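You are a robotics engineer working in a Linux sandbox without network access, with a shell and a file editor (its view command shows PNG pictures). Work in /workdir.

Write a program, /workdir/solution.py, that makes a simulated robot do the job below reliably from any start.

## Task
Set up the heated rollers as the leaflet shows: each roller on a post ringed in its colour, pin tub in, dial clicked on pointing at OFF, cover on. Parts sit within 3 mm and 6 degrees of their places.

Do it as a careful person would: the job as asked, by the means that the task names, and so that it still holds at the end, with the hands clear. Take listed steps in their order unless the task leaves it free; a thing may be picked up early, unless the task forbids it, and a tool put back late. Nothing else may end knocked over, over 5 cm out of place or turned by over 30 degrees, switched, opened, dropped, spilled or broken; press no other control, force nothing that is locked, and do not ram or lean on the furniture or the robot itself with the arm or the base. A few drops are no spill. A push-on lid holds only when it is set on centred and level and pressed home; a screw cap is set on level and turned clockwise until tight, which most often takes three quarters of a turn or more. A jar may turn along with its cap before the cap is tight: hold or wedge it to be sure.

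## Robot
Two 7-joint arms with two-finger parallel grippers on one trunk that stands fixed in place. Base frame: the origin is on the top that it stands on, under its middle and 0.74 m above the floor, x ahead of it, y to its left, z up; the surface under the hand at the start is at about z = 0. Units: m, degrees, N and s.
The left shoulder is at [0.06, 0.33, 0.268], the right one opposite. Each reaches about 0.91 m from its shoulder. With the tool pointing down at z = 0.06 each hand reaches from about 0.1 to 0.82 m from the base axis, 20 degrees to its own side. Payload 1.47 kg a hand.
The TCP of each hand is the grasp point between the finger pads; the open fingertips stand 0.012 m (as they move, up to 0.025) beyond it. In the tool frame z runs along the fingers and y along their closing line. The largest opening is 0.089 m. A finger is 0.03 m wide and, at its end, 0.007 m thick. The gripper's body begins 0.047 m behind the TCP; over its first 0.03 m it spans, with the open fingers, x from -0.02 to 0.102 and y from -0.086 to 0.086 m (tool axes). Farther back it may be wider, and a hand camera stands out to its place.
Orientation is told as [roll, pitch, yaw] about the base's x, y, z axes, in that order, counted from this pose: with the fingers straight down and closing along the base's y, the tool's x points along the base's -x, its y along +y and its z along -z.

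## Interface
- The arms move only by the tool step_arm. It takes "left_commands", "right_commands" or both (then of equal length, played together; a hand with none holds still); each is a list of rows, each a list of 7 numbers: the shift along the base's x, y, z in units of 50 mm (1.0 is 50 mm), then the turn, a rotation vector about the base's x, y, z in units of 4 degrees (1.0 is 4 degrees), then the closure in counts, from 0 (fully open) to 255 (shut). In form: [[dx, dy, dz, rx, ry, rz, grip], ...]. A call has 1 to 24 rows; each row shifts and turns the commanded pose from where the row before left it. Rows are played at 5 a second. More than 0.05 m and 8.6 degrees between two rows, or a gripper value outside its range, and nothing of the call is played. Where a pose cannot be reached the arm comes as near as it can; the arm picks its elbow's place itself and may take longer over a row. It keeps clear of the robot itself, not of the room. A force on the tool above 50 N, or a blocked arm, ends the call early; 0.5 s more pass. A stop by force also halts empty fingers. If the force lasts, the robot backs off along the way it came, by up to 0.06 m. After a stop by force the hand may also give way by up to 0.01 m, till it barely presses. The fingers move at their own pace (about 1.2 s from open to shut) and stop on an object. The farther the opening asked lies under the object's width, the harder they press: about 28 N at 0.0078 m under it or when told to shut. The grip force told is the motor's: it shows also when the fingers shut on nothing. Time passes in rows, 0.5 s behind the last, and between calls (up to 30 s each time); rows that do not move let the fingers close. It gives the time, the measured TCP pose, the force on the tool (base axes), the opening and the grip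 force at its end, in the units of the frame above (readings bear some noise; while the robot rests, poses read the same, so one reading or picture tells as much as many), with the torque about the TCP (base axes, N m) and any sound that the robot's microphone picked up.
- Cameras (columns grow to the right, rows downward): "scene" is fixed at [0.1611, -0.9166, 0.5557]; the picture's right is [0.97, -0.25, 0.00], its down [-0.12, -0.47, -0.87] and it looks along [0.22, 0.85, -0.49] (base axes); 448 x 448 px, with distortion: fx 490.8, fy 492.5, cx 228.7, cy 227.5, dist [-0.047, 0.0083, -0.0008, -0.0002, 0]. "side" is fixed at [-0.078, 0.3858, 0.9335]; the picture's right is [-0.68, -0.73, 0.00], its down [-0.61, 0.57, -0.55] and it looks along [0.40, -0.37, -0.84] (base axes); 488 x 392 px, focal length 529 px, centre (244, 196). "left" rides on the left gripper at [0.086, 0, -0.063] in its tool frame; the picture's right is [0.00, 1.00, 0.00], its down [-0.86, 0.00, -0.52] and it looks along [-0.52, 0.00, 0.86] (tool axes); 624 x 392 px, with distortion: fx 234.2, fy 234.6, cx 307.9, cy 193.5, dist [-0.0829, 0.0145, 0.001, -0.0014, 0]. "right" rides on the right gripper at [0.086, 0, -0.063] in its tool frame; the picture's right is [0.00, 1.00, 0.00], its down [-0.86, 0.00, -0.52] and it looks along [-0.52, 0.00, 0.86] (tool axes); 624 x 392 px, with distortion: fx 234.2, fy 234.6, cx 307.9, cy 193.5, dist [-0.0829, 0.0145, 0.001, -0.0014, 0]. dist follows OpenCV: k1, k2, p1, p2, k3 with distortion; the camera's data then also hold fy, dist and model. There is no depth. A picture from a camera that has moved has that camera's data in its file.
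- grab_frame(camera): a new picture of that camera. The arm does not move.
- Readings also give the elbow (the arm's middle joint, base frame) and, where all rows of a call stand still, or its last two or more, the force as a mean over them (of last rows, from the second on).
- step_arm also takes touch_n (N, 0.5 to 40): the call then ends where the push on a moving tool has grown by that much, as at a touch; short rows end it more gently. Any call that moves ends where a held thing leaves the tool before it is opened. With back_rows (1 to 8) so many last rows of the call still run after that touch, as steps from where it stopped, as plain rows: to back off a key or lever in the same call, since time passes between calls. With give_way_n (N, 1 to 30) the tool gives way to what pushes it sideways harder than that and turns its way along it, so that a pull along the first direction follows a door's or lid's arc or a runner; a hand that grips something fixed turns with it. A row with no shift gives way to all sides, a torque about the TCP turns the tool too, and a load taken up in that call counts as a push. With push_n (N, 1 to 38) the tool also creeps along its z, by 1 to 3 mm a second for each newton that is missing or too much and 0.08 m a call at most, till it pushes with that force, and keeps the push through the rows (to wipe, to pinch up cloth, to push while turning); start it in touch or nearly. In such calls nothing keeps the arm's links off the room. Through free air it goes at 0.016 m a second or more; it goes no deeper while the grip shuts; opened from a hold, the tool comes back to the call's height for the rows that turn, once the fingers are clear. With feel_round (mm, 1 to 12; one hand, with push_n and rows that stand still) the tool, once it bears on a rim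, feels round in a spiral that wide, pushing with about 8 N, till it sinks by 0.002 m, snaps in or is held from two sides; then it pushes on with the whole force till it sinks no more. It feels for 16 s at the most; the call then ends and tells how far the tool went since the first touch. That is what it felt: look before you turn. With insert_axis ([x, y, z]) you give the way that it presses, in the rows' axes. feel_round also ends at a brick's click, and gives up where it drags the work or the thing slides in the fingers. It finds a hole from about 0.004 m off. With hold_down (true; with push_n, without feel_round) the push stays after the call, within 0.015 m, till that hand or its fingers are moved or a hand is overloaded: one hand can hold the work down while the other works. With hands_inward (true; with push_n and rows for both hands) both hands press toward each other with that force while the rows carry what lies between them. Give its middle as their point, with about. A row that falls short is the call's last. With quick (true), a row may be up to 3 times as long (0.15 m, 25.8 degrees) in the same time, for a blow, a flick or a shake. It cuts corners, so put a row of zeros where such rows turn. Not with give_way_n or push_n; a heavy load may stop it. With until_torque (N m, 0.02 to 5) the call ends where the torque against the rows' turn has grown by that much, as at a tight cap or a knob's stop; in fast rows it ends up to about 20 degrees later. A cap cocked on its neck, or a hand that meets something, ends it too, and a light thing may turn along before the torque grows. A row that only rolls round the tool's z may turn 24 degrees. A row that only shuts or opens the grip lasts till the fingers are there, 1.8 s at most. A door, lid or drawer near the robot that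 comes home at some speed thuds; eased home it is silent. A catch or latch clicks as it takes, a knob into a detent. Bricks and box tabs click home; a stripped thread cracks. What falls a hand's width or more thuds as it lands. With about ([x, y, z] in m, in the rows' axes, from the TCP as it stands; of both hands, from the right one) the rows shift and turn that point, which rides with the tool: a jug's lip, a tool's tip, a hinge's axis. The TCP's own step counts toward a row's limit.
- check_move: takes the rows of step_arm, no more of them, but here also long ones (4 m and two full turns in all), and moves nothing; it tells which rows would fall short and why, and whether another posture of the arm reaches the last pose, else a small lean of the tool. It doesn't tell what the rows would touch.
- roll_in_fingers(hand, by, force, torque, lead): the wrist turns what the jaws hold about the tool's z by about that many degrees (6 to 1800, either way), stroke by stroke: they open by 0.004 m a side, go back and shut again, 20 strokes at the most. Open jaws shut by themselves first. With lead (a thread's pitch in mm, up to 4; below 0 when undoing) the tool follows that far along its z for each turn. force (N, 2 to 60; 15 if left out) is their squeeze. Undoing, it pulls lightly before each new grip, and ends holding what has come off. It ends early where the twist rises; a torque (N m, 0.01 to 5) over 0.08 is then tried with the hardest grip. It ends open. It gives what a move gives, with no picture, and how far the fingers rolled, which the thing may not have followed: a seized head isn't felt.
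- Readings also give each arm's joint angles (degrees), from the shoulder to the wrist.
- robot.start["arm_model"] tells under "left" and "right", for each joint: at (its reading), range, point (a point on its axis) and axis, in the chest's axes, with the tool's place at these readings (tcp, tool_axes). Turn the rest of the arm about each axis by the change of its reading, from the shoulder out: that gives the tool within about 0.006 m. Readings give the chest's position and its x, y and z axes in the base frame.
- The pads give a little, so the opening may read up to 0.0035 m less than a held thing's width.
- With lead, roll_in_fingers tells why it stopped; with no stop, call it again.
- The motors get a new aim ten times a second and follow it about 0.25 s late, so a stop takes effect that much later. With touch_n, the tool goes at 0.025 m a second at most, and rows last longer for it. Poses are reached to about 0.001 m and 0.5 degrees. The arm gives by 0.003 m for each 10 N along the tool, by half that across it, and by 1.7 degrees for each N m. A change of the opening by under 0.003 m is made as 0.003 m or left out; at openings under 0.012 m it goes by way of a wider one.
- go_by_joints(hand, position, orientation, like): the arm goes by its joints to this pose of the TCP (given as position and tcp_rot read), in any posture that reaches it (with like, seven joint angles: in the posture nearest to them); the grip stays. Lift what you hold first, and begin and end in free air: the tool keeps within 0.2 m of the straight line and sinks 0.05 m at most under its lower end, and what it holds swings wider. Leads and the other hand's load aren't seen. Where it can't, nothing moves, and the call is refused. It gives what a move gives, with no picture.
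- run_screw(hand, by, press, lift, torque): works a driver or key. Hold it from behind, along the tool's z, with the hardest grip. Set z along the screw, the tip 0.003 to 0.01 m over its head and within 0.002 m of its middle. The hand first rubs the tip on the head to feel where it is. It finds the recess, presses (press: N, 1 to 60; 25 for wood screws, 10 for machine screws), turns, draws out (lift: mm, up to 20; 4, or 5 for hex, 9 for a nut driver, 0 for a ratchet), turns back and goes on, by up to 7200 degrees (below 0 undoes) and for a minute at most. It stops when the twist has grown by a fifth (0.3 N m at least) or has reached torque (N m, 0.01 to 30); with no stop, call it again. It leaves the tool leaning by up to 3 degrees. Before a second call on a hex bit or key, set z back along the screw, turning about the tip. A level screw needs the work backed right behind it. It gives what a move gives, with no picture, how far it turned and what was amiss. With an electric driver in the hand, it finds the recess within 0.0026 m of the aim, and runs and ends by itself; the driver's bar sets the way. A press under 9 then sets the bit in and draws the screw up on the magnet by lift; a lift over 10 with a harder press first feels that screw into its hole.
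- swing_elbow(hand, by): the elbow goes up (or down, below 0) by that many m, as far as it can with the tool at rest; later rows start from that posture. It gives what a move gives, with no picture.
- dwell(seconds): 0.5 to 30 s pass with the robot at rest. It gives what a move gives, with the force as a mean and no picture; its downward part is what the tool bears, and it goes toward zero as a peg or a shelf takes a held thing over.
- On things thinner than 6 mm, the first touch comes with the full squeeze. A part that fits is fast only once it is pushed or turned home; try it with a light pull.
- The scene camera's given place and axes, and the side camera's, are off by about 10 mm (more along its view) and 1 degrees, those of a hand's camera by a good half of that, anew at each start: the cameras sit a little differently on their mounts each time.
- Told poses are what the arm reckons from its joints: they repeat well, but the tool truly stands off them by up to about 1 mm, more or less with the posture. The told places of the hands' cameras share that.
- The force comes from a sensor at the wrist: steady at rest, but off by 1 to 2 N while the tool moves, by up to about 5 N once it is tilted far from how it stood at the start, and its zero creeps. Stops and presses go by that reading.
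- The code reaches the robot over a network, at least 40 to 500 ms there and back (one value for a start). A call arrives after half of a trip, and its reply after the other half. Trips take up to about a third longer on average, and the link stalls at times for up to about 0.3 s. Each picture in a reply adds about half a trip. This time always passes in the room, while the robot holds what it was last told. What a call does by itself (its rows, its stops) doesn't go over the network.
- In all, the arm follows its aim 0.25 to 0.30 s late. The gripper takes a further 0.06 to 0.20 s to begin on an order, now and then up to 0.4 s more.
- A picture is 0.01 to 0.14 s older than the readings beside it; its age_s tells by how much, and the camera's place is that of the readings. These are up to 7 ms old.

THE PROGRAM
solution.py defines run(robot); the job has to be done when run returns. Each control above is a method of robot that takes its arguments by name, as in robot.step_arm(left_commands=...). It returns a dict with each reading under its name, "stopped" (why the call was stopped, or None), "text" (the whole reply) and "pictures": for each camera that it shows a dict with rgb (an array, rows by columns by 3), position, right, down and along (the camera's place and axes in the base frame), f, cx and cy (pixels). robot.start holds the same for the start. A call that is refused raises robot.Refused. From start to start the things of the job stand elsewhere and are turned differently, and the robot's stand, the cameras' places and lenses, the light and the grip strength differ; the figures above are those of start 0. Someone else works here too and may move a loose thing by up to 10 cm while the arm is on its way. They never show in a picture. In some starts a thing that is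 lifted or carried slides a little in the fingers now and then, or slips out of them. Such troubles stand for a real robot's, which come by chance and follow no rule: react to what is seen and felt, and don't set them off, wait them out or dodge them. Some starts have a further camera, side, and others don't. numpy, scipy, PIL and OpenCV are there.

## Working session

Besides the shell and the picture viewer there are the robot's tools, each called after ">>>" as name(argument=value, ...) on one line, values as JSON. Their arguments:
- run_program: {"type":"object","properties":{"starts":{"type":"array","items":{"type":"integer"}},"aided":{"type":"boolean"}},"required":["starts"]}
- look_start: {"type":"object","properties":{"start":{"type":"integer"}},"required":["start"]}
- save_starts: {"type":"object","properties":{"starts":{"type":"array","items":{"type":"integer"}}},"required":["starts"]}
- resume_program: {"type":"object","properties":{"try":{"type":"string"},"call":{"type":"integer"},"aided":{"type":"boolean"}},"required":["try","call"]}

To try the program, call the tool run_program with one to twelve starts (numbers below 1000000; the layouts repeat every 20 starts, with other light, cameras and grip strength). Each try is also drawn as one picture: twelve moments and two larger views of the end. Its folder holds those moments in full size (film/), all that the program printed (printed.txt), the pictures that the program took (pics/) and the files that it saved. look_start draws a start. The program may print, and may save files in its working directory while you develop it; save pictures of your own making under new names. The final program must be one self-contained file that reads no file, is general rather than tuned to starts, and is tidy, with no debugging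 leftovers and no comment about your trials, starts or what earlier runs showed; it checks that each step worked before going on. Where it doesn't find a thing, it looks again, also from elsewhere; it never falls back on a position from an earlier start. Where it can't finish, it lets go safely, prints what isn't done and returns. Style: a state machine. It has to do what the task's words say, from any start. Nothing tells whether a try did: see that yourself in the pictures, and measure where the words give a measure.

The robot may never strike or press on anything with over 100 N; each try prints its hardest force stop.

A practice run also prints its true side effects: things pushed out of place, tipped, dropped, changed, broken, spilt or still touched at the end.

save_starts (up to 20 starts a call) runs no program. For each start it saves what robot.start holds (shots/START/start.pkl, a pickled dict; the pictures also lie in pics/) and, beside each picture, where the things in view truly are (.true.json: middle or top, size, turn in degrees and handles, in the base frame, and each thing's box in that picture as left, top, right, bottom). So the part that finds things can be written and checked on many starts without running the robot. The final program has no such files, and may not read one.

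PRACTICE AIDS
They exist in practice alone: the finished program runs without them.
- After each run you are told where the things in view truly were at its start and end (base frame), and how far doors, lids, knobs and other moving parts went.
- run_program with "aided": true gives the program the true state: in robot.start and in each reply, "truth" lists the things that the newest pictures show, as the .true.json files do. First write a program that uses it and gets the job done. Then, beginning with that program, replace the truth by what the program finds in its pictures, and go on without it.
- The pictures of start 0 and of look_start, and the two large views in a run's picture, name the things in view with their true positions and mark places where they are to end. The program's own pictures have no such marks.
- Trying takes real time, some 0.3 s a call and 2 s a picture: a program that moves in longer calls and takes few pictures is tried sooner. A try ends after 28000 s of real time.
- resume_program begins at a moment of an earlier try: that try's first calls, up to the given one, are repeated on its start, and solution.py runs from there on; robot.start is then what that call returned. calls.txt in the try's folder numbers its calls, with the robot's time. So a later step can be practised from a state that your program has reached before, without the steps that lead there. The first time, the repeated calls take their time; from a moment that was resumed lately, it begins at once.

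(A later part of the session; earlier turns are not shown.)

View /workdir/view/end030.png

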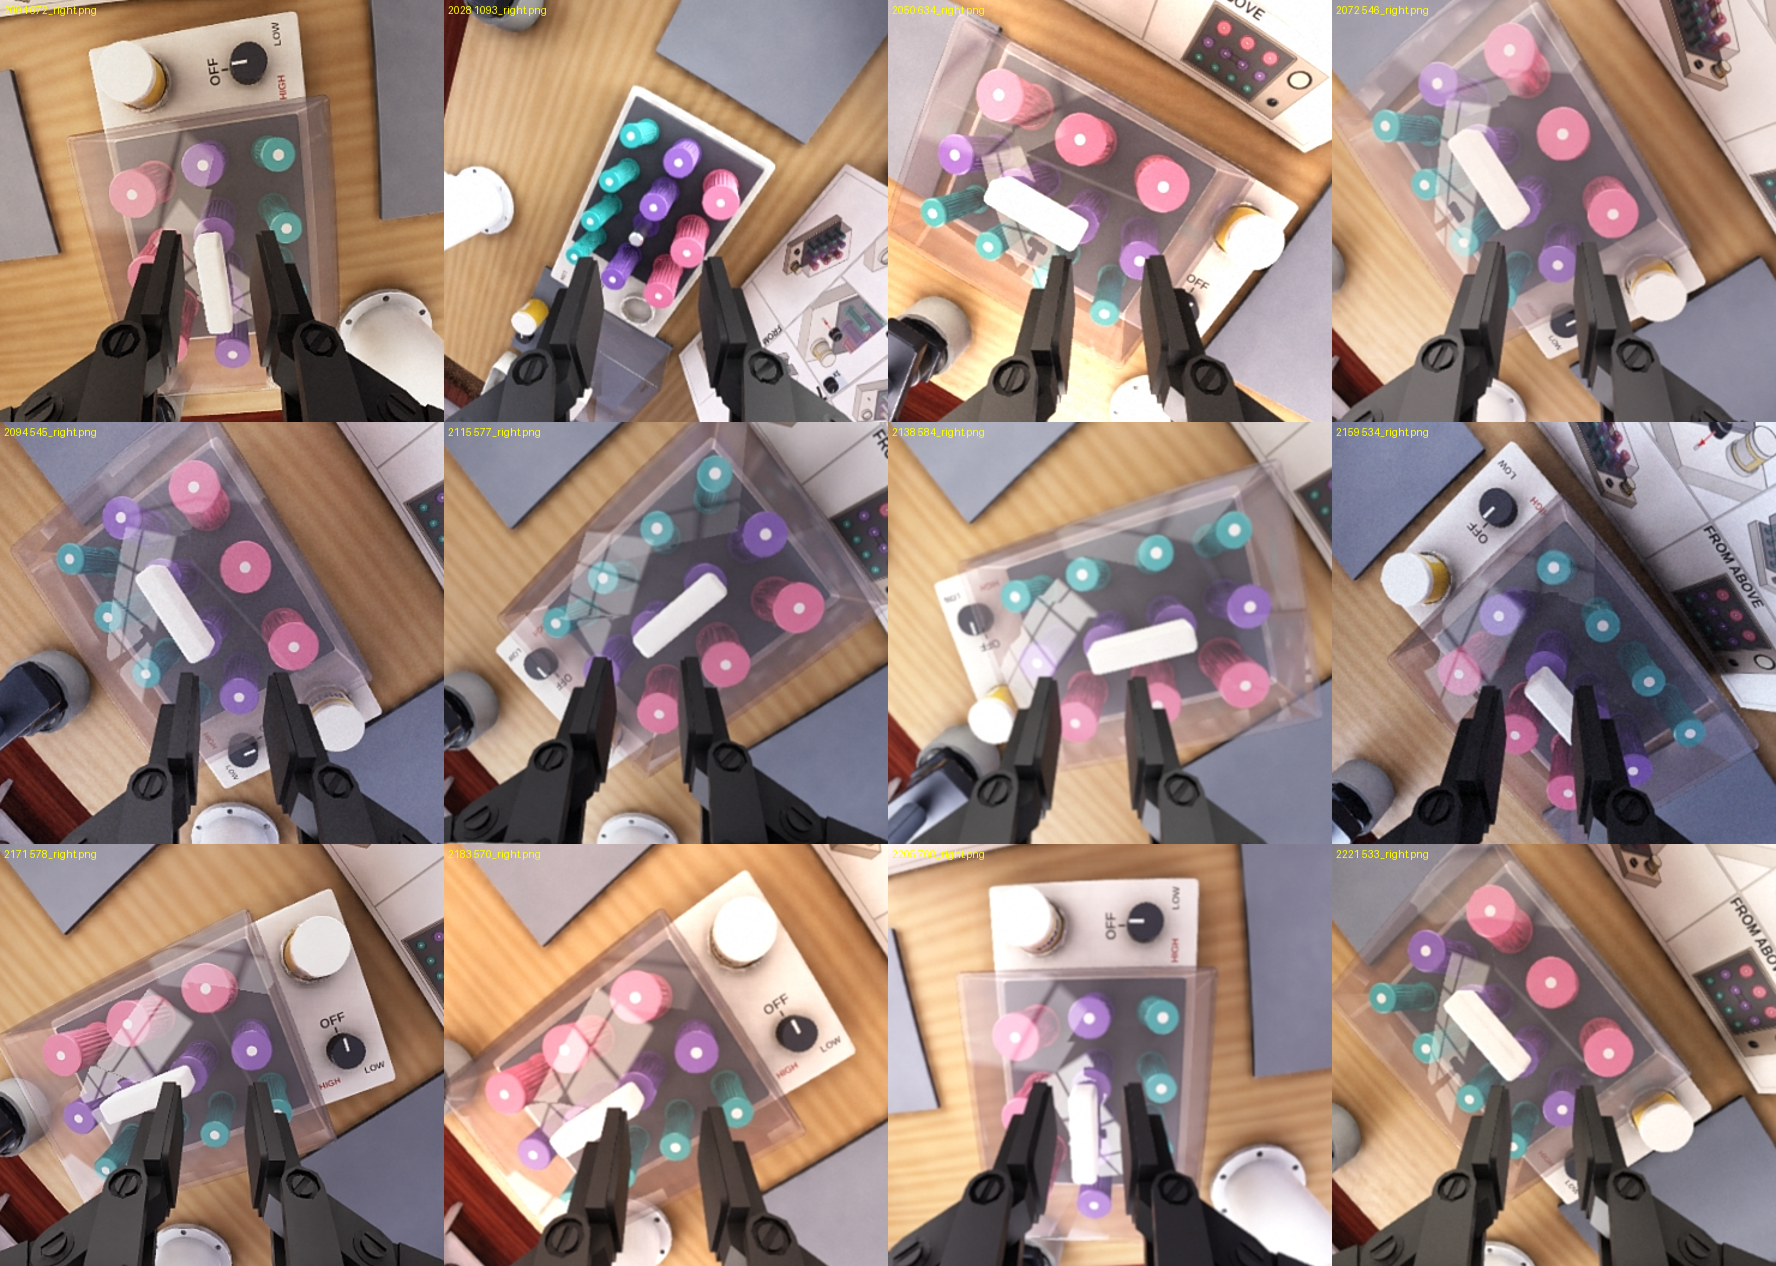

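```bash
cd /workdir/dev; cat src/20_gripper.py; cat src/60_arm.py
```

```text
# ---------------------------------------------------------------- the gripper's shape

FULL_OPENING = 0.089
TOOL_DOWN = np.diag([-1.0, 1.0, -1.0])
KNUCKLE_LENGTH = 0.055


def knuckle_angle(opening):
    return np.arcsin((opening / 2 - 0.009) / KNUCKLE_LENGTH)


def tip_reach(opening):
    """How far the fingertips stand beyond the TCP."""
    return KNUCKLE_LENGTH * np.cos(knuckle_angle(opening)) - 0.030


def link_bar(start, end, half_width, half_thickness):
    start, end = np.r_[0, start], np.r_[0, end]
    frame = Pose(start, turn_between(UP, unit(end - start)))
    low = np.array([-half_width, -half_thickness, -0.003])
    return Box(frame, low, -low + UP * np.linalg.norm(end - start))


def finger_solids(opening):
    """Both fingers with their links, in the tool frame."""
    y, tip = opening / 2, tip_reach(opening)
    swing = knuckle_angle(opening) + np.radians(40)
    hub = np.array([0.035, -0.091])
    bulge = hub + 0.047 * np.array([np.sin(swing), np.cos(swing)])
    inner, outer = np.array([y + 0.011, tip - 0.046]), np.array([y + 0.026, tip - 0.061])
    one = [Box(Pose(), (-0.016, y, tip - 0.040), (0.016, y + 0.007, tip)),
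           Box(Pose(), (-0.008, y + 0.007, tip - 0.045), (0.008, y + 0.0135, tip - 0.009)),
           link_bar(inner, (0.020, -0.076), 0.015, 0.008),
           link_bar(inner, outer, 0.007, 0.008),
           link_bar(outer, bulge, 0.006, 0.006),
           link_bar(bulge, hub, 0.006, 0.006)]
    other_side = Pose(R=turn(UP * np.pi))
    return one + [Box(other_side @ box.pose, -box.half, box.half) for box in one]


PALM_SOLIDS = [Box(Pose(), (-0.020, -0.038, -0.062), (0.020, 0.038, -0.047)),
               Box(Pose(), (-0.022, -0.052, -0.085), (0.022, 0.052, -0.062)),
               Box(Pose(), (-0.032, -0.052, -0.110), (0.032, 0.052, -0.085))]
WRIST_SOLIDS = [Cylinder(Pose(), 0.043, -0.180, -0.110),
                Box(Pose(), (-0.062, -0.016, -0.135), (-0.030, 0.016, -0.085)),
                Box(Pose(), (0.070, -0.014, -0.082), (0.104, 0.014, -0.047)),
                rod(np.array([0.086, 0, -0.068]), np.array([0.030, 0, -0.135]), 0.007)]


@lru_cache(maxsize=None)
def gripper_skin(opening_mm):
    """Points on the hand, in the tool frame."""
    fingers = finger_solids(opening_mm / 1000)
    tips = [box.skin(0.0055) for box in fingers[0:2] + fingers[6:8]]
    rest = [solid.skin(0.016) for solid in fingers[2:6] + fingers[8:] + PALM_SOLIDS + WRIST_SOLIDS]
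    points = np.concatenate(tips + rest)
    return points[distances(PALM_SOLIDS + WRIST_SOLIDS, points) > -0.002]


# ---------------------------------------------------------------- the arms

ROW_SHIFT, ROW_TURN, MOST_ROWS = 0.05, np.radians(4), 24
CAMERA_MOUNT = Pose((0.086, 0, -0.063), turn(Y_AXIS * np.radians(-31.1)) @ turn(UP * np.pi / 2))

# Balls that cover the hand, as x, y, z and radius in the tool frame, and the radii of those along the arm.
HAND_BALLS = np.array([[0, 0, -0.145, 0.05], [0, 0.035, -0.075, 0.045], [0, -0.035, -0.075, 0.045],
                       [0, 0.035, -0.01, 0.035], [0, -0.035, -0.01, 0.035], [0.087, 0, -0.065, 0.028],
                       [-0.045, 0, -0.11, 0.032]])
ARM_RADII = np.array([0.055, 0.065, 0.075, 0.06, 0.055, 0.052, 0.052, 0.052, 0.06, 0.05, 0.045])
MAST = [Cylinder(Pose(), 0.065, 0, 0.12), rod(0.12 * UP, np.array([-0.11, 0, 0.5]), 0.03),
        Cylinder(Pose(-0.05 * X_AXIS), 0.11, 0.5, 0.9)]

# The column under a shoulder as radii and heights; the space round it that its own arm and the other arm
# may refuse to enter; and the space that neither enters at all.
LEFT_COLUMN_FOOT = np.array([0.06, 0.33, 0])
COLUMN = [(0.064, 0, 0.012), (0.05, 0, 0.21), (0.07, 0.2, 0.33)]
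OWN_KEEP_OUT = [(0.082, 0, 0.11), (0.066, 0.11, 0.2), (0.07, 0.2, 0.33)]
OTHER_KEEP_OUT = [(0.082, 0, 0.17), (0.133, 0.17, 0.34)]
LEAST_KEEP_OUT = [(0.062, 0, 0.2), (0.07, 0.2, 0.33)]
UPPER_ARM, FOREARM, WRIST = slice(0, 3), slice(3, 6), slice(8, 11)


class Trouble(Exception):
    """A step did not work out."""


def is_flipped(posture):
    return bool(posture[5] < 0)


class Chain:
    """One arm's kinematics, for many postures at once."""

    def __init__(self, start, side):
        model = start["arm_model"][side]
        chest = Pose(start["chest position"], np.transpose(start["chest axes"]))
        self.given, self.limits = np.radians(model["at"]), np.radians(model["range"])
        self.points, self.axes = chest.at(model["point"]), unit(model["axis"]) @ chest.R.T
        self.tool = chest @ Pose(model["tcp"], Rotation.from_matrix(np.transpose(model["tool_axes"])).as_matrix())
        self.shoulder = self.points[0]

    def forward(self, q):
        """The tool's places and axes, and the joints' places and axes."""
        R, shift = np.tile(np.eye(3), (len(q), 1, 1)), np.zeros((len(q), 3))
        joints, axes = np.empty((2, len(q), 7, 3))
        for j, angle in enumerate((q - self.given).T[..., None, None]):
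            joints[:, j], axes[:, j] = R @ self.points[j] + shift, R @ self.axes[j]
            cross = np.cross(np.eye(3), self.axes[j])
            R = R @ (np.eye(3) + np.sin(angle) * cross + (1 - np.cos(angle)) * (cross @ cross))
            shift = joints[:, j] - R @ self.points[j]
        return R @ self.tool.p + shift, R @ self.tool.R, joints, axes

    def pose(self, q):
        p, R = self.forward(q[None])[:2]
        return Pose(p[0], R[0])

    def reach(self, q, p, R, rounds, held_joints=()):
        """The postures that the least joint motion takes from q to these tool poses, and which got there."""
        q = q.copy()
        for _ in range(rounds):
            place, axes_now, joints, axes = self.forward(q)
            spin = Rotation.from_matrix(R @ axes_now.transpose(0, 2, 1)).as_rotvec()
            error = np.c_[p - place, 0.3 * spin]
            J = np.concatenate([np.cross(axes, place[:, None] - joints), 0.3 * axes], 2)
            J[:, list(held_joints)] = 0
            step = (J @ np.linalg.solve(J.transpose(0, 2, 1) @ J + 1e-4 * np.eye(6), error[..., None]))[..., 0]
            q += step / np.maximum(1, np.abs(step).max(1, keepdims=True) / 0.5)
        return q, np.linalg.norm(error, axis=1) < 5e-4

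    def postures(self, p, R):
        """Several postures for each tool pose: which pose each belongs to, and the postures."""
        wrists = ((0, 70), (90, 40), (-90, 40), (180, -50))
        seeds = np.radians([[0, -10, swivel, 120, *wrist, 0] for swivel in (0, -30, 30, -60, 60) for wrist in wrists])
        owner = np.repeat(np.arange(len(p)), len(seeds))
        q, p, R = np.tile(seeds, (len(p), 1)), p[owner], R[owner]
        for _ in range(2):
            place, axes = self.forward(q)[:2]
            now, wanted = place - self.shoulder, p - 0.2 * R[:, :, 2] - self.shoulder
            q[:, 0] += self.axes[0, 2] * (np.arctan2(wanted[:, 1], wanted[:, 0]) - np.arctan2(now[:, 1], now[:, 0]))
        place, axes, _, joint_axes = self.forward(q)
        q[:, 6] = np.arctan2((np.cross(axes[:, :, 0], R[:, :, 0]) * joint_axes[:, 6]).sum(1),
                             (axes[:, :, 0] * R[:, :, 0]).sum(1))
        q, there = self.reach(q, p, R, 16, held_joints=[2])
        q[:, ::2] = (q[:, ::2] + np.pi) % (2 * np.pi) - np.pi
        there &= self.play(q) > 0
        return owner[there], q[there]

    def play(self, q):
        """How far the postures stay from the joints' limits, less a reserve."""
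        return np.minimum(q - self.limits[:, 0], self.limits[:, 1] - q).min(1) - np.radians(6)

    def strain(self, q):
        """A cost that is lowest with the elbow up and bent, the wrist unflipped and no joint near its limits."""
        return (0.6 * np.abs(q[:, 2]) + 0.25 * np.abs(q[:, 4]) + 4 * np.maximum(0, 0.25 - self.play(q))
                + 1.5 * np.maximum(0, 0.35 - np.abs(q[:, 5])) + np.maximum(0, -q[:, 1] - 0.9)
                + 3 * np.maximum(0, 1.05 - q[:, 3]) + 1.3 * (q[:, 5] < 0))

    def balls(self, q, hand_balls=HAND_BALLS):
        """The middles of the balls along the arm and of those on the hand."""
        p, R, joints, axes = self.forward(q)
        upper_end, elbow, wrist = joints[:, 2], joints[:, 3], joints[:, 4]
        back = axes[:, 4] * np.sign(self.axes[4] @ (self.points[3] - self.points[4]))
        forearm = [wrist + back * length for length in (0.24, 0.18, 0.12, 0.06, 0)]
        arm = [0.35 * self.shoulder + 0.65 * upper_end, upper_end, elbow, (elbow + forearm[0]) / 2, *forearm,
               p - 0.247 * R[:, :, 2], p - 0.2 * R[:, :, 2]]
        return np.stack(arm, 1), p[:, None] + hand_balls[:, :3] @ R.transpose(0, 2, 1)

    def room(self, q, solids, hand_balls=None):
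        """The least gap from the arm to the solids and to itself; with hand_balls, the hand's gap counts too."""
        carried = HAND_BALLS if hand_balls is None else hand_balls
        arm, hand = self.balls(q, carried)

        def gap(first, first_radii, second, second_radii):
            apart = np.linalg.norm(first[:, :, None] - second[:, None], axis=-1)
            return (apart - first_radii[:, None] - second_radii).min((1, 2))

        gaps = [(distances(solids, arm, 0.14) - ARM_RADII).min(1),
                gap(hand, carried[:, 3], arm[:, :FOREARM.stop], ARM_RADII[:FOREARM.stop]),
                gap(arm[:, WRIST], ARM_RADII[WRIST], arm[:, UPPER_ARM], ARM_RADII[UPPER_ARM])]
        if hand_balls is not None:
            gaps.append((distances(solids, hand, 0.12) - carried[:, 3]).min(1))
        return np.min(gaps, 0)

    def follow(self, q, shift, solids):
        """The postures after a straight shift of the tool, and the least gap on the way (-1 where it fails)."""
        p, R = self.forward(q)[:2]
        gap = self.room(q, solids)
        for share in np.linspace(0, 1, int(np.abs(shift).max() / 0.04) + 2)[1:]:
            q, there = self.reach(q, p + share * shift, R, 4)
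            gap = np.minimum(gap, np.where(there & (self.play(q) > 0), self.room(q, solids), -1))
        return q, gap

    def is_clear(self, stops, solids, hand_balls, margin):
        """Whether the way by the joints through these postures keeps the margin. It may be as tight as it is
        at the first and the last, but only near them."""
        way = np.concatenate([np.linspace(a, b, int(np.abs(b - a).max() / 0.06) + 3) for a, b in zip(stops, stops[1:])])
        gaps = self.room(way, solids, hand_balls)
        gain = 0.02 * np.r_[0, np.abs(np.diff(way, axis=0)).max(1).cumsum()]
        return (gaps > np.minimum(np.minimum(gaps[0] + gain, gaps[-1] + gain[-1] - gain) - 0.005, margin)).all()

    def stages(self, start, end, loaded):
        """Postures along the way by the joints, so close that the tool goes nearly straight between them
        and, with a load, tilts no more between them than at them."""
        way = np.linspace(start, end, 31)
        p, R = self.forward(way)[:2]
        tilts = np.degrees(np.arccos(np.clip(-R[:, 2, 2], -1, 1)))
        stray = np.linalg.norm(p[:, None] - np.linspace(p[0], p[-1], 30), axis=2).min(1).max()
        if loaded and tilts.max() > max(tilts[0], tilts[-1]) + 2:
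            middle = way[tilts.argmax()]
        elif stray > 0.15 or p[:, 2].min() < min(p[0, 2], p[-1, 2]) - 0.035:
            middle = max(way[[15, 10, 20]], key=lambda q: min(abs(q[5]), 0.3))
        else:
            return [end]
        return self.stages(start, middle, loaded) + self.stages(middle, end, loaded)

    def routes(self, start, end, solids, hand_balls, way_back=()):
        """Lists of postures that lead from start to end with room to spare, the shortest first.
        way_back are the postures through which the arm came to start, the latest first."""
        def raised(share, wrist_from=None):
            q = start + share * (end - start)
            wrist = (0, np.radians(80), q[6]) if wrist_from is None else wrist_from[4:]
            return np.r_[q[0], np.radians([-12, 0, 112]), wrist]

        loaded = len(hand_balls) > len(HAND_BALLS)
        p, R = self.forward(np.array([start, end]))[:2]
        over_start, over_end = self.reach(np.array([start, end]), p + 0.08 * UP, R, 6)[0]
        usual = [[], [over_start], [over_end], [over_start, over_end],
                 [raised(0.5)], [raised(0)], [raised(1)], [raised(0), raised(1)], [raised(0, start)],
                 [raised(1, end)], [raised(0, start), raised(1, end)], [raised(0.5, start), raised(0.5, end)],
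                 [raised(0, start), raised(0, end), raised(1, end)]]
        shares = np.random.default_rng(0).uniform(-0.1, 1.1, (60, 7))
        others = start + shares * (end - start) - np.outer(np.linspace(0, 0.4, 60), np.eye(7)[1])
        lifted = [[over_start, *between, over_end] for between in usual[4:]]
        retraced = [[*way_back[:k + 1], *between] for k in range(len(way_back)) for between in usual]
        for ways, margin, least_play in ((usual + [[q] for q in others] + lifted, 0.012, 0), (retraced, 0.006, -0.05)):
            for stops in ([start, *between, end] for between in ways):
                if ((self.play(np.array(stops))[1:-1] > least_play).all()
                        and not (loaded and len(set(map(is_flipped, stops))) > 1)
                        and self.is_clear(stops, solids, hand_balls, margin)):
                    yield [q for a, b in zip(stops, stops[1:]) for q in self.stages(a, b, loaded)]


class Arm:
    """One arm of the robot with its gripper and camera, and its newest readings."""

    def __init__(self, robot, side):
        self.robot, self.side = robot, side
        self.chain = Chain(robot.start, side)
        self.camera = None
        self.closure, self.heard, self.failures, self.way_back = 0, "", [], []
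        self.read(robot.start)

    def read(self, reply):
        angles = reply[self.side + "_tcp_rot"]
        self.pose = Pose(reply[self.side + "_position"],
                         Rotation.from_euler("xyz", angles, degrees=True).as_matrix() @ TOOL_DOWN)
        self.posture = np.radians(reply[self.side + "_joint angles"])
        self.opening = reply[self.side + "_gripper_width"]
        self.stopped = reply.get("stopped")
        self.heard += str(reply.get("heard", ""))

    def column(self, shape=COLUMN):
        return [Cylinder(Pose(self.chain.shoulder * (1, 1, 0)), *sizes) for sizes in shape]

    def links(self, margin=0):
        arm, hand = self.chain.balls(self.posture[None])
        radii = np.r_[ARM_RADII, HAND_BALLS[:, 3]] + margin
        return [Cylinder(Pose(middle), r, -r, r) for middle, r in zip(np.r_[arm[0], hand[0]], radii)]

    def shun(self, tool, posture=None):
        """Note that this tool pose has failed: from that posture, or else whatever the posture."""
        self.failures.append((tool, posture))

    def has_failed(self, tool, posture=None):
        return any((q is None or posture is not None and np.abs(q - posture).max() < 0.7)
                   and np.linalg.norm(tool.step_to(failed) / np.repeat([0.02, 0.4], 3)) < 1
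                   for failed, q in self.failures)

    def row(self, step):
        return [*map(float, np.r_[step[:3] / ROW_SHIFT, step[3:] / ROW_TURN]), self.closure]

    def rows(self, goal, pace):
        step = self.pose.step_to(goal)
        count = np.ceil(max(np.linalg.norm(step[:3]) / pace, np.linalg.norm(step[3:]) / np.radians(6), 1))
        count = int(min(count, MOST_ROWS))
        return [self.row(step / count)] * count

    def play(self, rows, **options):
        try:
            self.read(self.robot.step_arm(**{self.side + "_commands": rows}, **options))
        except self.robot.Refused as refusal:
            raise Trouble(f"a move was refused: {refusal}")

    def stay(self, count=1, **options):
        self.play([[0, 0, 0, 0, 0, 0, self.closure]] * count, **options)

    def can_move(self, *goals):
        """Whether the robot would take the tool through these poses."""
        rows = [self.row(start.step_to(end) / 4) for start, end in zip((self.pose,) + goals, goals) for _ in range(4)]
        return f"{self.side} hand would fall short" not in self.robot.check_move(**{self.side + "_commands": rows})

    def can_reach(self, tool):
        """Whether the robot knows any posture for this tool pose."""
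        reply = self.robot.check_move(**{self.side + "_commands": [self.row(self.pose.step_to(tool))]})
        return "no clear posture" not in reply["text"]

    def move(self, goal, pace=0.03):
        """Go straight through free air."""
        self.play(self.rows(goal, pace))
        if self.stopped or np.linalg.norm(self.pose.p - goal.p) > 0.008:
            raise Trouble(f"the {self.side} hand did not arrive ({self.stopped})")

    def move_through(self, *stops):
        for stop in stops:
            if np.linalg.norm(stop.p - self.pose.p) > 0.002:
                self.move(stop)

    def feel(self, goal, newtons, pace=0.004):
        """Go straight and slowly, till something is touched. Tells whether it was."""
        self.play(self.rows(goal, pace), touch_n=newtons)
        held_back = not self.stopped and np.linalg.norm(self.pose.p - goal.p) > 0.002
        if held_back:
            self.play([self.row(goal.step_to(self.pose))])
        return held_back or bool(self.stopped)

    def grip(self, opening):
        self.closure = int(np.clip(round(255 * (1 - opening / FULL_OPENING)), 0, 255))
        self.stay()

    def go(self, posture, tool):
        """One stretch by the joints. Tells whether the robot took it; if it is stopped, it backs off a little."""
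        start = self.posture
        with warnings.catch_warnings():
            warnings.filterwarnings("ignore", "Gimbal lock")
            angles = Rotation.from_matrix(tool.R @ TOOL_DOWN).as_euler("xyz", degrees=True)
        try:
            self.read(self.robot.go_by_joints(hand=self.side, position=tool.p.tolist(), orientation=angles.tolist(),
                                              like=np.degrees(posture).tolist()))
        except self.robot.Refused:
            return False
        self.way_back = [start] + self.way_back[:3]
        if self.stopped:
            trouble = Trouble(f"the {self.side} arm was stopped on its way ({self.stopped})")
            back = start - self.posture
            self.play(self.rows(self.chain.pose(self.posture + back / max(1, np.abs(back).max() / 0.3)), 0.02))
            raise trouble
        return True

    def swing(self, posture, tool, solids, hand_balls):
        """Go by the joints to a posture and its tool pose. Tells whether a way was open."""
        for _ in range(3):
            start = self.posture
            for route in islice(self.chain.routes(start, posture, solids, hand_balls, self.way_back), 8):
                if all(self.go(q, self.chain.pose(q)) for q in route[:-1]) and self.go(posture, tool):
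                    return True
                if self.posture is not start:
                    break
            else:
                break
        return False

    def swing_to_any(self, tools, solids, hand_balls=HAND_BALLS):
        """Go to the handiest of these tool poses. Tells whether one could be reached."""
        p, R = np.array([tool.p for tool in tools]), np.array([tool.R for tool in tools])
        owner, q = self.chain.postures(p, R)
        if not len(q):
            return False
        cost = self.chain.strain(q) + 0.3 * np.abs(q - self.posture).max(1) + 3 * (1 + R[owner, 2, 2])
        cost[self.chain.room(q, solids, hand_balls) < 0.02] = np.inf
        best = np.unique(cost.round(3), return_index=True)[1][:5]
        return any(self.swing(q[i], tools[owner[i]], solids, hand_balls) for i in best if cost[i] < np.inf)

    def look(self, solids=()):
        self.stay()
        picture = self.robot.grab_frame(camera=self.side)["pictures"][self.side]
        self.camera = self.camera or Camera(neutral_gain([picture]))
        return View(picture, self.camera, self.pose, self.opening, solids)


def view_poses(eye, target, headings):
    """Tool poses that put the camera at eye, looking at target, with the picture's top toward each heading."""
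    along = unit(np.subtract(target, eye))
    poses = []
    for heading in headings:
        right = unit(np.cross(along, [np.cos(heading), np.sin(heading), 0]))
        poses.append(Pose(eye, np.c_[right, np.cross(along, right), along]) @ CAMERA_MOUNT.inverse())
    return poses
```

```bash
cd /workdir/dev; cat src/50_parts.py
```

```text
# ---------------------------------------------------------------- the parts

# A part's frame lies in the middle of its underside, with z toward its top and x toward its mark, if it has one.
RING = circle(8)
NEARBY = grid(span(0.012, 0.0015), span(0.012, 0.0015), *[[0]] * 4)
PADS, FAR_SLIDES = Pose(UP * 0.012), (0.018, 0.021, 6.8)
WORK_LOW, WORK_HIGH = np.array([0.03, -0.68]), np.array([0.68, 0.68])


class Kind:
    """A round part: its size, the colour channel that shows it, and where it belongs on the heater."""

    # In steps of 15 degrees about its axis: where it can be gripped, and which turns leave it looking the same.
    grips, alike = range(24), range(24)
    yaws, grip_low = [0], 0

    # How far a slide between the pads is searched for: across the fingers, along them, and in degrees.
    # If the part is not found so, a far search is made round each of the swivels.
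    slides, swivels = (0.009, 0.009, 18), np.radians(span(90, 15))
    least_support = 0.35

    def __init__(self, name, radius, height, channel, seats):
        self.name, self.radius, self.height, self.channel, self.seats = name, radius, height, channel, seats
        self.width = 2 * radius
        levels = np.linspace(0.004, height - 0.004, 5)
        self.core = np.concatenate([RING[k % 2::2] * radius * 0.6 + UP * z for k, z in enumerate(levels)])

    def solids(self, pose):
        return [Cylinder(pose, self.radius, 0, self.height)]

    def outlines(self, eye):
        return cylinder_outlines(eye, self.radius, 0, self.height, self.channel)

    def seat_outlines(self, eye):
        """The outlines that still stand out once the part is on the heater."""
        return self.outlines(eye)

    def held_outlines(self, eye):
        """The outlines as they show from close by, between the fingers."""
        return self.outlines(eye)

    def doubt(self, view, points):
        """How far what the view shows at these points is neither for nor against this part being there."""
        return np.maximum(0, view.read("roller", points) - view.read(self.channel, points)) * 0.85

    def ways_up(self, pose):
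        """The poses in which the part fills about the same space."""
        return [pose, pose @ Pose(UP * self.height, turn(X_AXIS * np.pi))]

    def end_patches(self, view, pose, solids, inner, outer):
        """For each end that the view shows well: 1 for the top or -1 for the underside, a weight, and
        the points of two circles on it."""
        eye = view.eye().p
        for sign, z in ((1, self.height), (-1, 0)):
            middle = pose.at(UP * z)
            facing = sign * pose.axis @ unit(eye - middle)
            pixels_per_mm = facing * view.focal[0] * 0.001 / np.linalg.norm(eye - middle)
            circles = pose.at([circle(24) * inner + UP * z, circle(24) * outer + UP * z])
            if pixels_per_mm > 0.25 and view.sees(circles.reshape(-1, 3), solids).mean() > 0.9:
                yield sign, pixels_per_mm, circles

    def top_pattern(self, chart, views, level):
        """The chart terms that show such a part standing on this level, if its colour alone won't do."""
        return []

    def confirm(self, pose, views, solids):
        return presence(self, pose.at(self.core), views, solids)[0].mean() > 0.7

    def find_mark(self, pose, views, solids):
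        """The pose turned about its axis so that x points at the part's mark; None if no mark is seen.
        A part without a mark gets its y level."""
        return pose @ Pose(R=turn(UP * np.arctan2(pose.R[2, 1], pose.R[2, 0])))


class Roller(Kind):
    DOT_RADIUS = 0.004

    def __init__(self, colour, radius):
        seats = [Pose(place + UP * PLATE_TOP) for other, place in POSTS if other == colour]
        super().__init__(colour + " roller", radius, 0.068, colour, seats)
        self.mouth = POST_TOP - PLATE_TOP

    def outlines(self, eye, low=0):
        dot = [disc_outline(UP * self.height, self.DOT_RADIUS, "white", 8)] if eye[2] > self.height + 0.04 else []
        return cylinder_outlines(eye, self.radius, low, self.height, self.channel, (low == 0, True)) + dot

    def seat_outlines(self, eye):
        return self.outlines(eye, 0.035)

    def held_outlines(self, eye):
        dot = [disc_outline(UP * self.height, self.DOT_RADIUS, "colour", 16)] if eye[2] > self.height + 0.02 else []
        return (cylinder_outlines(eye, self.radius, 0, self.height, "colour", bevel=0.0005)[:2] + dot
                + cylinder_outlines(eye, self.radius - 0.0003, 0.004, self.height - 0.004, self.channel, (False, False))
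                + end_outlines(eye, self.radius - 0.0007, self.height, 1)
                + end_outlines(eye, self.radius - 0.0003, 0, -1))

    def top_evidence(self, pose, views, solids):
        """Above 0 if the closed end, with its white dot, is where the pose has the top."""
        evidence = 0
        for view in views:
            for sign, weight, circles in self.end_patches(view, pose, solids, 0.0015, 0.008):
                dot, rest = np.median(view.read("white", circles), axis=1)
                evidence += sign * weight * np.clip((dot - min(rest, 0.72) - 0.08) / 0.08, -1, 1)
        return evidence


class Tub(Kind):
    least_support = 0.2
    BODY_RADIUS, LID_LOW = 0.023, 0.042

    def __init__(self):
        super().__init__("pin tub", 0.024, 0.050, "yellow", [Pose(WELL + UP * BODY_TOP, turn(-UP * np.pi / 2))])
        self.mouth = WELL_TOP - BODY_TOP

    def outlines(self, eye):
        return (cylinder_outlines(eye, self.BODY_RADIUS, 0, self.LID_LOW, "yellow", (True, False))
                + cylinder_outlines(eye, self.radius, self.LID_LOW, self.height, "white"))

    def seat_outlines(self, eye):
        return cylinder_outlines(eye, self.radius, self.LID_LOW, self.height, "white", (True, False))[:1]

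    def held_outlines(self, eye):
        return (cylinder_outlines(eye, self.BODY_RADIUS, 0, self.LID_LOW, "colour", (True, False))
                + cylinder_outlines(eye, self.radius, self.LID_LOW, self.height, "colour")[:2]
                + end_outlines(eye, self.radius - 0.001, self.height, 1))

    def doubt(self, view, points):
        return view.read("pale", points) * 0.95

    def top_pattern(self, chart, views, level):
        white = chart.lay(views, level + self.height, "white")
        yellow = chart.lay(views, level + 0.01, "yellow", best=True)
        return [(white, np.r_[RING * 0.008, circle(16) * 0.019], 1), (white, circle(24) * 0.036, -1),
                (yellow, circle(16) * 0.018, 0.3)]

    def confirm(self, pose, views, solids):
        wall = np.concatenate([circle(24) * self.BODY_RADIUS + UP * z for z in (0.005, 0.010, 0.016, 0.026, 0.036)])
        for view in views:
            near = pose.at(wall[wall @ unit(pose.local(view.eye().p) * (1, 1, 0)) > 0.5 * self.BODY_RADIUS])
            if (view.read("yellow", near) * view.sees(near, solids)).sum() > 6:
                return True
        return False

    def top_evidence(self, pose, views, solids):
        """Above 0 if the white lid is where the pose has the top."""
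        evidence = 0
        for view in views:
            outward = unit(pose.local(view.eye().p) * (1, 1, 0)) * self.BODY_RADIUS
            bands = pose.at([outward + UP * 0.004, outward + UP * (self.height - 0.004)])
            if view.sees(bands, solids).all():
                evidence += 0.5 * (view.read("yellow", bands) @ (1, -1))
            for sign, weight, circles in self.end_patches(view, pose, solids, 0.005, 0.015):
                evidence += sign * weight * (1 - 2 * view.read("yellow", circles).mean())
        return evidence


class Dial(Kind):
    alike, yaws = [0], np.radians(np.arange(0, 360, 15))
    slides, swivels = (0.008, 0.005, 0), ()
    POINTER = np.outer(np.linspace(0.006, 0.014, 5), X_AXIS)

    def __init__(self):
        pointing = turn_between(X_AXIS, OFF_DIRECTION)
        super().__init__("dial", 0.017, 0.018, "black", [Pose(SPINDLE + UP * BODY_TOP, pointing)])
        self.mouth = SPINDLE_TOP - BODY_TOP

    def outlines(self, eye):
        return cylinder_outlines(eye, self.radius - 0.0003, 0, self.height, "dark")

    def top_pattern(self, chart, views, level):
        dark, spark = chart.lay(views, level + self.height / 2, "dark"), chart.lay(views, level + self.height, "spark")
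        face = np.r_[RING * 0.006, circle(16) * 0.012]
        blank = face[(face[:, 0] < 0.002) | (np.abs(face[:, 1]) > 0.006)]
        return [(dark, blank, 0.5), (dark, circle(24) * 0.028, -0.5), (spark, self.POINTER, 1), (spark, blank, -3),
                (spark, circle(24) * 0.022, -3)]

    def confirm(self, pose, views, solids):
        return (presence(self, pose.at(self.core), views, solids)[0].mean() > 0.55
                and self.top_evidence(pose, views, solids) > 0)

    def top_evidence(self, pose, views, solids):
        """Above 0 if the white pointer is on the end where the pose has the top."""
        evidence = 0
        for view in views:
            for sign, weight, circles in self.end_patches(view, pose, solids, 0.008, 0.012):
                white = view.read("white", circles).mean(0)
                evidence += sign * weight * np.clip((white.max() - np.median(white) - 0.08) / 0.08, -1, 1)
        return evidence

    def find_mark(self, pose, views, solids):
        face = grid(*[np.arange(-0.0156, 0.0157, 0.0004)] * 2, [self.height])
        face = face[np.hypot(face[:, 0], face[:, 1]) < 0.0145]
        lines = []
        for view in views:
            distance = np.linalg.norm(view.eye().p - pose.p)
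            if pose.axis @ (view.eye().p - pose.p) > 0.35 * distance and view.sees(pose.at(face), solids).mean() > 0.8:
                white = view.read("white", pose.at(face))
                white -= np.median(white)
                weights = ramp(white, 0.35 * white.max(), 0.7 * white.max())
                weights *= np.linalg.norm(face - face[white.argmax()], axis=1) < 0.013
                if white.max() > 0.12:
                    sizes, axes = np.linalg.eigh(np.cov(face[:, :2].T, aweights=weights))
                    line = axes[:, 1] * np.sign(axes[:, 1] @ (weights @ face[:, :2]))
                    lines += [line / distance ** 3] * int(sizes[1] > 3 * sizes[0])
        if not lines:
            return None
        x, y = np.sum(lines, 0)
        return pose @ Pose(R=turn(UP * np.arctan2(y, x)))


class Cover(Kind):
    grips, alike = [0, 12], [0, 12]
    yaws, grip_low = np.radians(np.arange(0, 180, 6)), 0.085
    slides, swivels = (0.006, 0.012, 0), ()
    HALF, ROOF = np.array([0.120, 0.095]), 0.085
    HANDLE_LOW, HANDLE_HIGH = np.array([-0.0345, -0.0087, 0.085]), np.array([0.0345, 0.0087, 0.1125])

    def __init__(self):
        super().__init__("cover", 0.0088, 0.113, "pale", [Pose(PLATE_MIDDLE + UP * BODY_TOP)])
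        self.mouth = PLATE_TOP - BODY_TOP
        self.core = grid(np.linspace(-0.028, 0.028, 7), (-0.003, 0.003), (0.093, 0.106))

    def solids(self, pose):
        return [Box(pose, np.r_[-self.HALF, 0], np.r_[self.HALF, self.ROOF]),
                Box(pose, self.HANDLE_LOW, self.HANDLE_HIGH)]

    def outlines(self, eye):
        return box_outlines(eye, self.HANDLE_LOW, self.HANDLE_HIGH, "white")

    def doubt(self, view, points):
        return np.zeros(points.shape[:-1])

    def top_pattern(self, chart, views, level):
        white = chart.lay(views, level + 0.104, "white")
        return [(white, self.core, 1), (white, border(self.HANDLE_HIGH[:2], 0.016), -1)]

    def ways_up(self, pose):
        return [pose]

    def top_evidence(self, pose, views, solids):
        return 9.0

    def find_mark(self, pose, views, solids):
        return pose


ROLLERS = [Roller("pink", 0.019), Roller("purple", 0.016), Roller("teal", 0.0125)]
TUB, DIAL, COVER = Tub(), Dial(), Cover()
STEPS = [ROLLERS, [TUB], [DIAL], [COVER]]
KINDS = list(chain(*STEPS))


def presence(kind, points, views, solids):
    """How far the views agree that the points lie within such a part, and how many views tell."""
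    votes, voices = np.zeros((2, len(points)))
    for view in views:
        seen = view.sees(points, solids)
        votes += seen * view.read(kind.channel, points)
        voices += seen * (1 - kind.doubt(view, points))
    return votes / np.maximum(voices, 0.5), voices


def fit_part(kind, pose, views, solids, shift=0.006, lean=0.2, reaches=(6, 4, 2.5, 2)):
    return Fit(pose, kind.outlines, views, [shift] * 3 + [lean] * 3, solids, reaches)


def rested(kind, pose, degrees=1, metres=0.001):
    """The pose made to stand or lie exactly on the table or a board, or None if it is too far from that."""
    tilt = 90 * round(pose.tilt / 90)
    middle = pose.at(UP * kind.height / 2)
    half = kind.radius if tilt == 90 else kind.height / 2
    height = half + BOARD_TOP * (middle[2] - half > BOARD_TOP / 2)
    if abs(tilt - pose.tilt) > degrees or abs(height - middle[2]) > metres:
        return None
    axis = unit(pose.axis * (1 - UP if tilt == 90 else UP))
    return Pose(np.r_[middle[:2], height], turn_between(pose.axis, axis) @ pose.R) @ Pose(-UP * kind.height / 2)


def refit_part(kind, pose, views, solids):
    """Fit a part whose height and tilt are known; one that rests flat is kept so."""
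    flat = rested(kind, pose)
    spread = [0.003, 0.003, 1e-4, 1e-3, 1e-3, 0.05] if flat else [0.001] * 3 + [0.03] * 3
    pose = search(flat or pose, kind.outlines, views, NEARBY, solids)
    return Fit(pose, kind.outlines, views, spread, solids, (5, 3, 2, 2))


def settle(kind, pose, views, solids):
    """The fit of a part near this rough pose; it rests flat unless the views speak against that."""
    free = fit_part(kind, pose, views, solids, reaches=(5, 4, 3, 3, 2, 2))
    flat = rested(kind, free.pose, 22, 0.007)
    if not flat:
        return free
    slight = np.linalg.norm(flat.axis - free.pose.axis) * (kind.height - kind.grip_low) < 0.0025
    flat = refit_part(kind, flat, views, solids)
    return flat if flat.support > free.support - (0.25 if slight else 0.05) else free


def fit_slid(kind, view, hold, slides, pitch):
    """The fit of a held part within these slides of the hold, which are searched at this pitch."""
    pads, (sideways, deeper, degrees) = hold @ PADS, slides
    steps = grid(span(sideways, pitch), [0], span(deeper, pitch), [0], span(np.radians(degrees), pitch / 0.038), [0])
    pose = search(view.tool @ hold.inverse(), kind.held_outlines, [view], steps, pivot=pads, gap=2000 * pitch)
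    spread = np.maximum(np.ptp(steps, axis=0) / 12, [0, 6e-4, 4e-4, 0.003, 0.003, 0.003])
    return Fit(pose, kind.held_outlines, [view], spread, (), (3, 2, 2), pads)


def fit_held(kind, view, hold, lead):
    """The fit of a part between the fingers. It is taken to have slid or swivelled away from the hold
    only if that leads in support by so much."""
    best = firm = Fit(view.tool @ hold.inverse(), kind.held_outlines, [view], [8e-4, 0.001, 4e-4, 0.003, 0.008, 0.003],
                      pivot=hold @ PADS)
    hold, needed = firm.pose.inverse() @ view.tool, firm.support + lead
    slid = fit_slid(kind, view, hold, kind.slides, 0.001)
    support = slid.hits[0] / max(slid.expected[0], firm.expected[0], 12)
    if support > needed:
        best, needed = slid, support
    for angle in kind.swivels if needed < 0.85 else ():
        slid = fit_slid(kind, view, hold @ PADS @ Pose(R=turn(Y_AXIS * angle)) @ PADS.inverse(), FAR_SLIDES, 0.0015)
        support = slid.hits[0] / max(slid.expected[0], firm.expected[0], 33) - 0.05
        if support > max(needed, 0.55) and kind.confirm(slid.pose, [view], ()):
            best, needed = slid, support
    return best


def propose_anyhow(kind, views, solids, heater, blocked):
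    """Yields likely poses of a round part, from the space that the views agree to be filled by its colour.
    The caller may add solids to blocked meanwhile."""
    cell, shape = 0.006, (108, 228, 24)
    points = grid(*[np.arange(n) for n in shape]) * cell + np.r_[WORK_LOW, cell / 2]
    coarse = points.reshape(shape + (3,))[1::3, 1::3, 1::3]
    share, voices = presence(kind, coarse.reshape(-1, 3), views, ())
    likely = binary_dilation(((share > 0.3) & (share * voices > 0.7)).reshape(coarse.shape[:3]), np.ones((3, 3, 3)))
    index = np.flatnonzero(np.kron(likely, np.ones((3, 3, 3), bool)))
    index = index[distances(solids, points[index]) > 0]
    share, voices = presence(kind, points[index], views, solids)
    filled = np.zeros(len(points))
    filled[index] = np.minimum(share, 1) * ramp(share * voices, 0.7, 1.5)
    over_heater = heater_solids(heater)[0].distance(points[index] * (1, 1, 0)) < 0.01
    index = index[(filled[index] > 0.6) & (over_heater | (points[index, 2] < 0.07))]

    tilts = [np.eye(3)] + [turn(axis * np.radians(tilt))
                           for tilt in (20, 40, 60, 75, 90) for axis in circle(tilt // 4 + 2)]
    middle = UP * kind.height / 2
    offsets = np.round((kind.core - middle) @ np.transpose(tilts, (0, 2, 1)) / cell).astype(int)
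    cells = np.stack(np.unravel_index(index, shape), 1)[:, None]
    scores = np.transpose([filled[np.ravel_multi_index((cells + core).T, shape, mode="clip")].mean(0)
                           for core in offsets])
    axis_z = np.array(tilts)[:, 2, 2]
    lowest = points[index, 2:] - axis_z * kind.height / 2 - np.sqrt(1 - axis_z ** 2) * kind.radius
    scores -= 2 * np.clip(lowest, 0, 0.06) + 0.03 * (axis_z < 1) + (lowest < -0.005)
    best = scores.max(1, initial=0)
    for _ in range(len(kind.seats) + 8):
        best[distances(blocked, points[index]) < 0.6 * min(kind.radius, kind.height / 2)] = 0
        if best.max(initial=0) < 0.55:
            return
        i = best.argmax()
        best[np.linalg.norm(points[index] - points[index[i]], axis=1) < 0.012] = 0
        yield Pose(points[index[i]], tilts[scores[i].argmax()]) @ Pose(-middle)


def propose_standing(kind, views, solids, heater):
    """Yields likely poses of a part that stands on the table, a board or the heater, from the look of its top."""
    chart = Chart(0.003, WORK_LOW - 0.05, WORK_HIGH + 0.05)
    off_wall = chart.outside([BACK_WALL], 0, kind.solids(Pose())[0].half.min())
    proposals = []
    for level, ground in ((BOARD_TOP * 0.7, off_wall), (BODY_TOP + 0.002, 1 - chart.outside(heater_solids(heater), 0))):
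        terms = kind.top_pattern(chart, views, level)
        if terms:
            allowed = ground * chart.outside(solids, level + 0.013) * chart.well_seen(views, level + kind.height)
            proposals += [(score, pose.shifted(UP * level))
                          for score, pose in islice(chart.matches(terms, kind.yaws, allowed), 6) if score > 0.12]
    yield from (pose for _, pose in sorted(proposals, key=lambda proposal: -proposal[0]))


def find_parts(kind, count, views, heater, solids, taken):
    """Up to count poses of such parts. solids may hide them; taken are solids within which none can lie."""
    found, blocked = [], list(taken)
    proposals = propose_standing(kind, views, solids, heater)
    if kind is not COVER:
        proposals = chain(proposals, propose_anyhow(kind, views, solids, heater, blocked))
    for pose in proposals:
        around = solids + blocked
        pose = search(pose, kind.outlines, views, NEARBY, around)
        pose = fit_part(kind, pose, views, around, 0.003, 0.05, (5, 4, 3)).pose
        fit = max((settle(kind, way, views, around) for way in kind.ways_up(pose)),
                  key=lambda fit: np.tanh(kind.top_evidence(fit.pose, views, around)) + 4 * fit.support)
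        if (fit.support > 0.45 and (fit.hits >= 8).sum() >= 2 and kind.confirm(fit.pose, views, solids)
                and distances(blocked + [TABLE], fit.pose.at(kind.core)).min() > 0):
            trust = fit.support - (0 if rested(kind, fit.pose) else 0.15)
            found.append((trust, kind.find_mark(fit.pose, views, around) or fit.pose))
            blocked += kind.solids(fit.pose)
            if sum(trust > 0.6 for trust, _ in found) == count:
                break
    return [pose for _, pose in sorted(found, key=lambda find: -find[0])[:count]]
```

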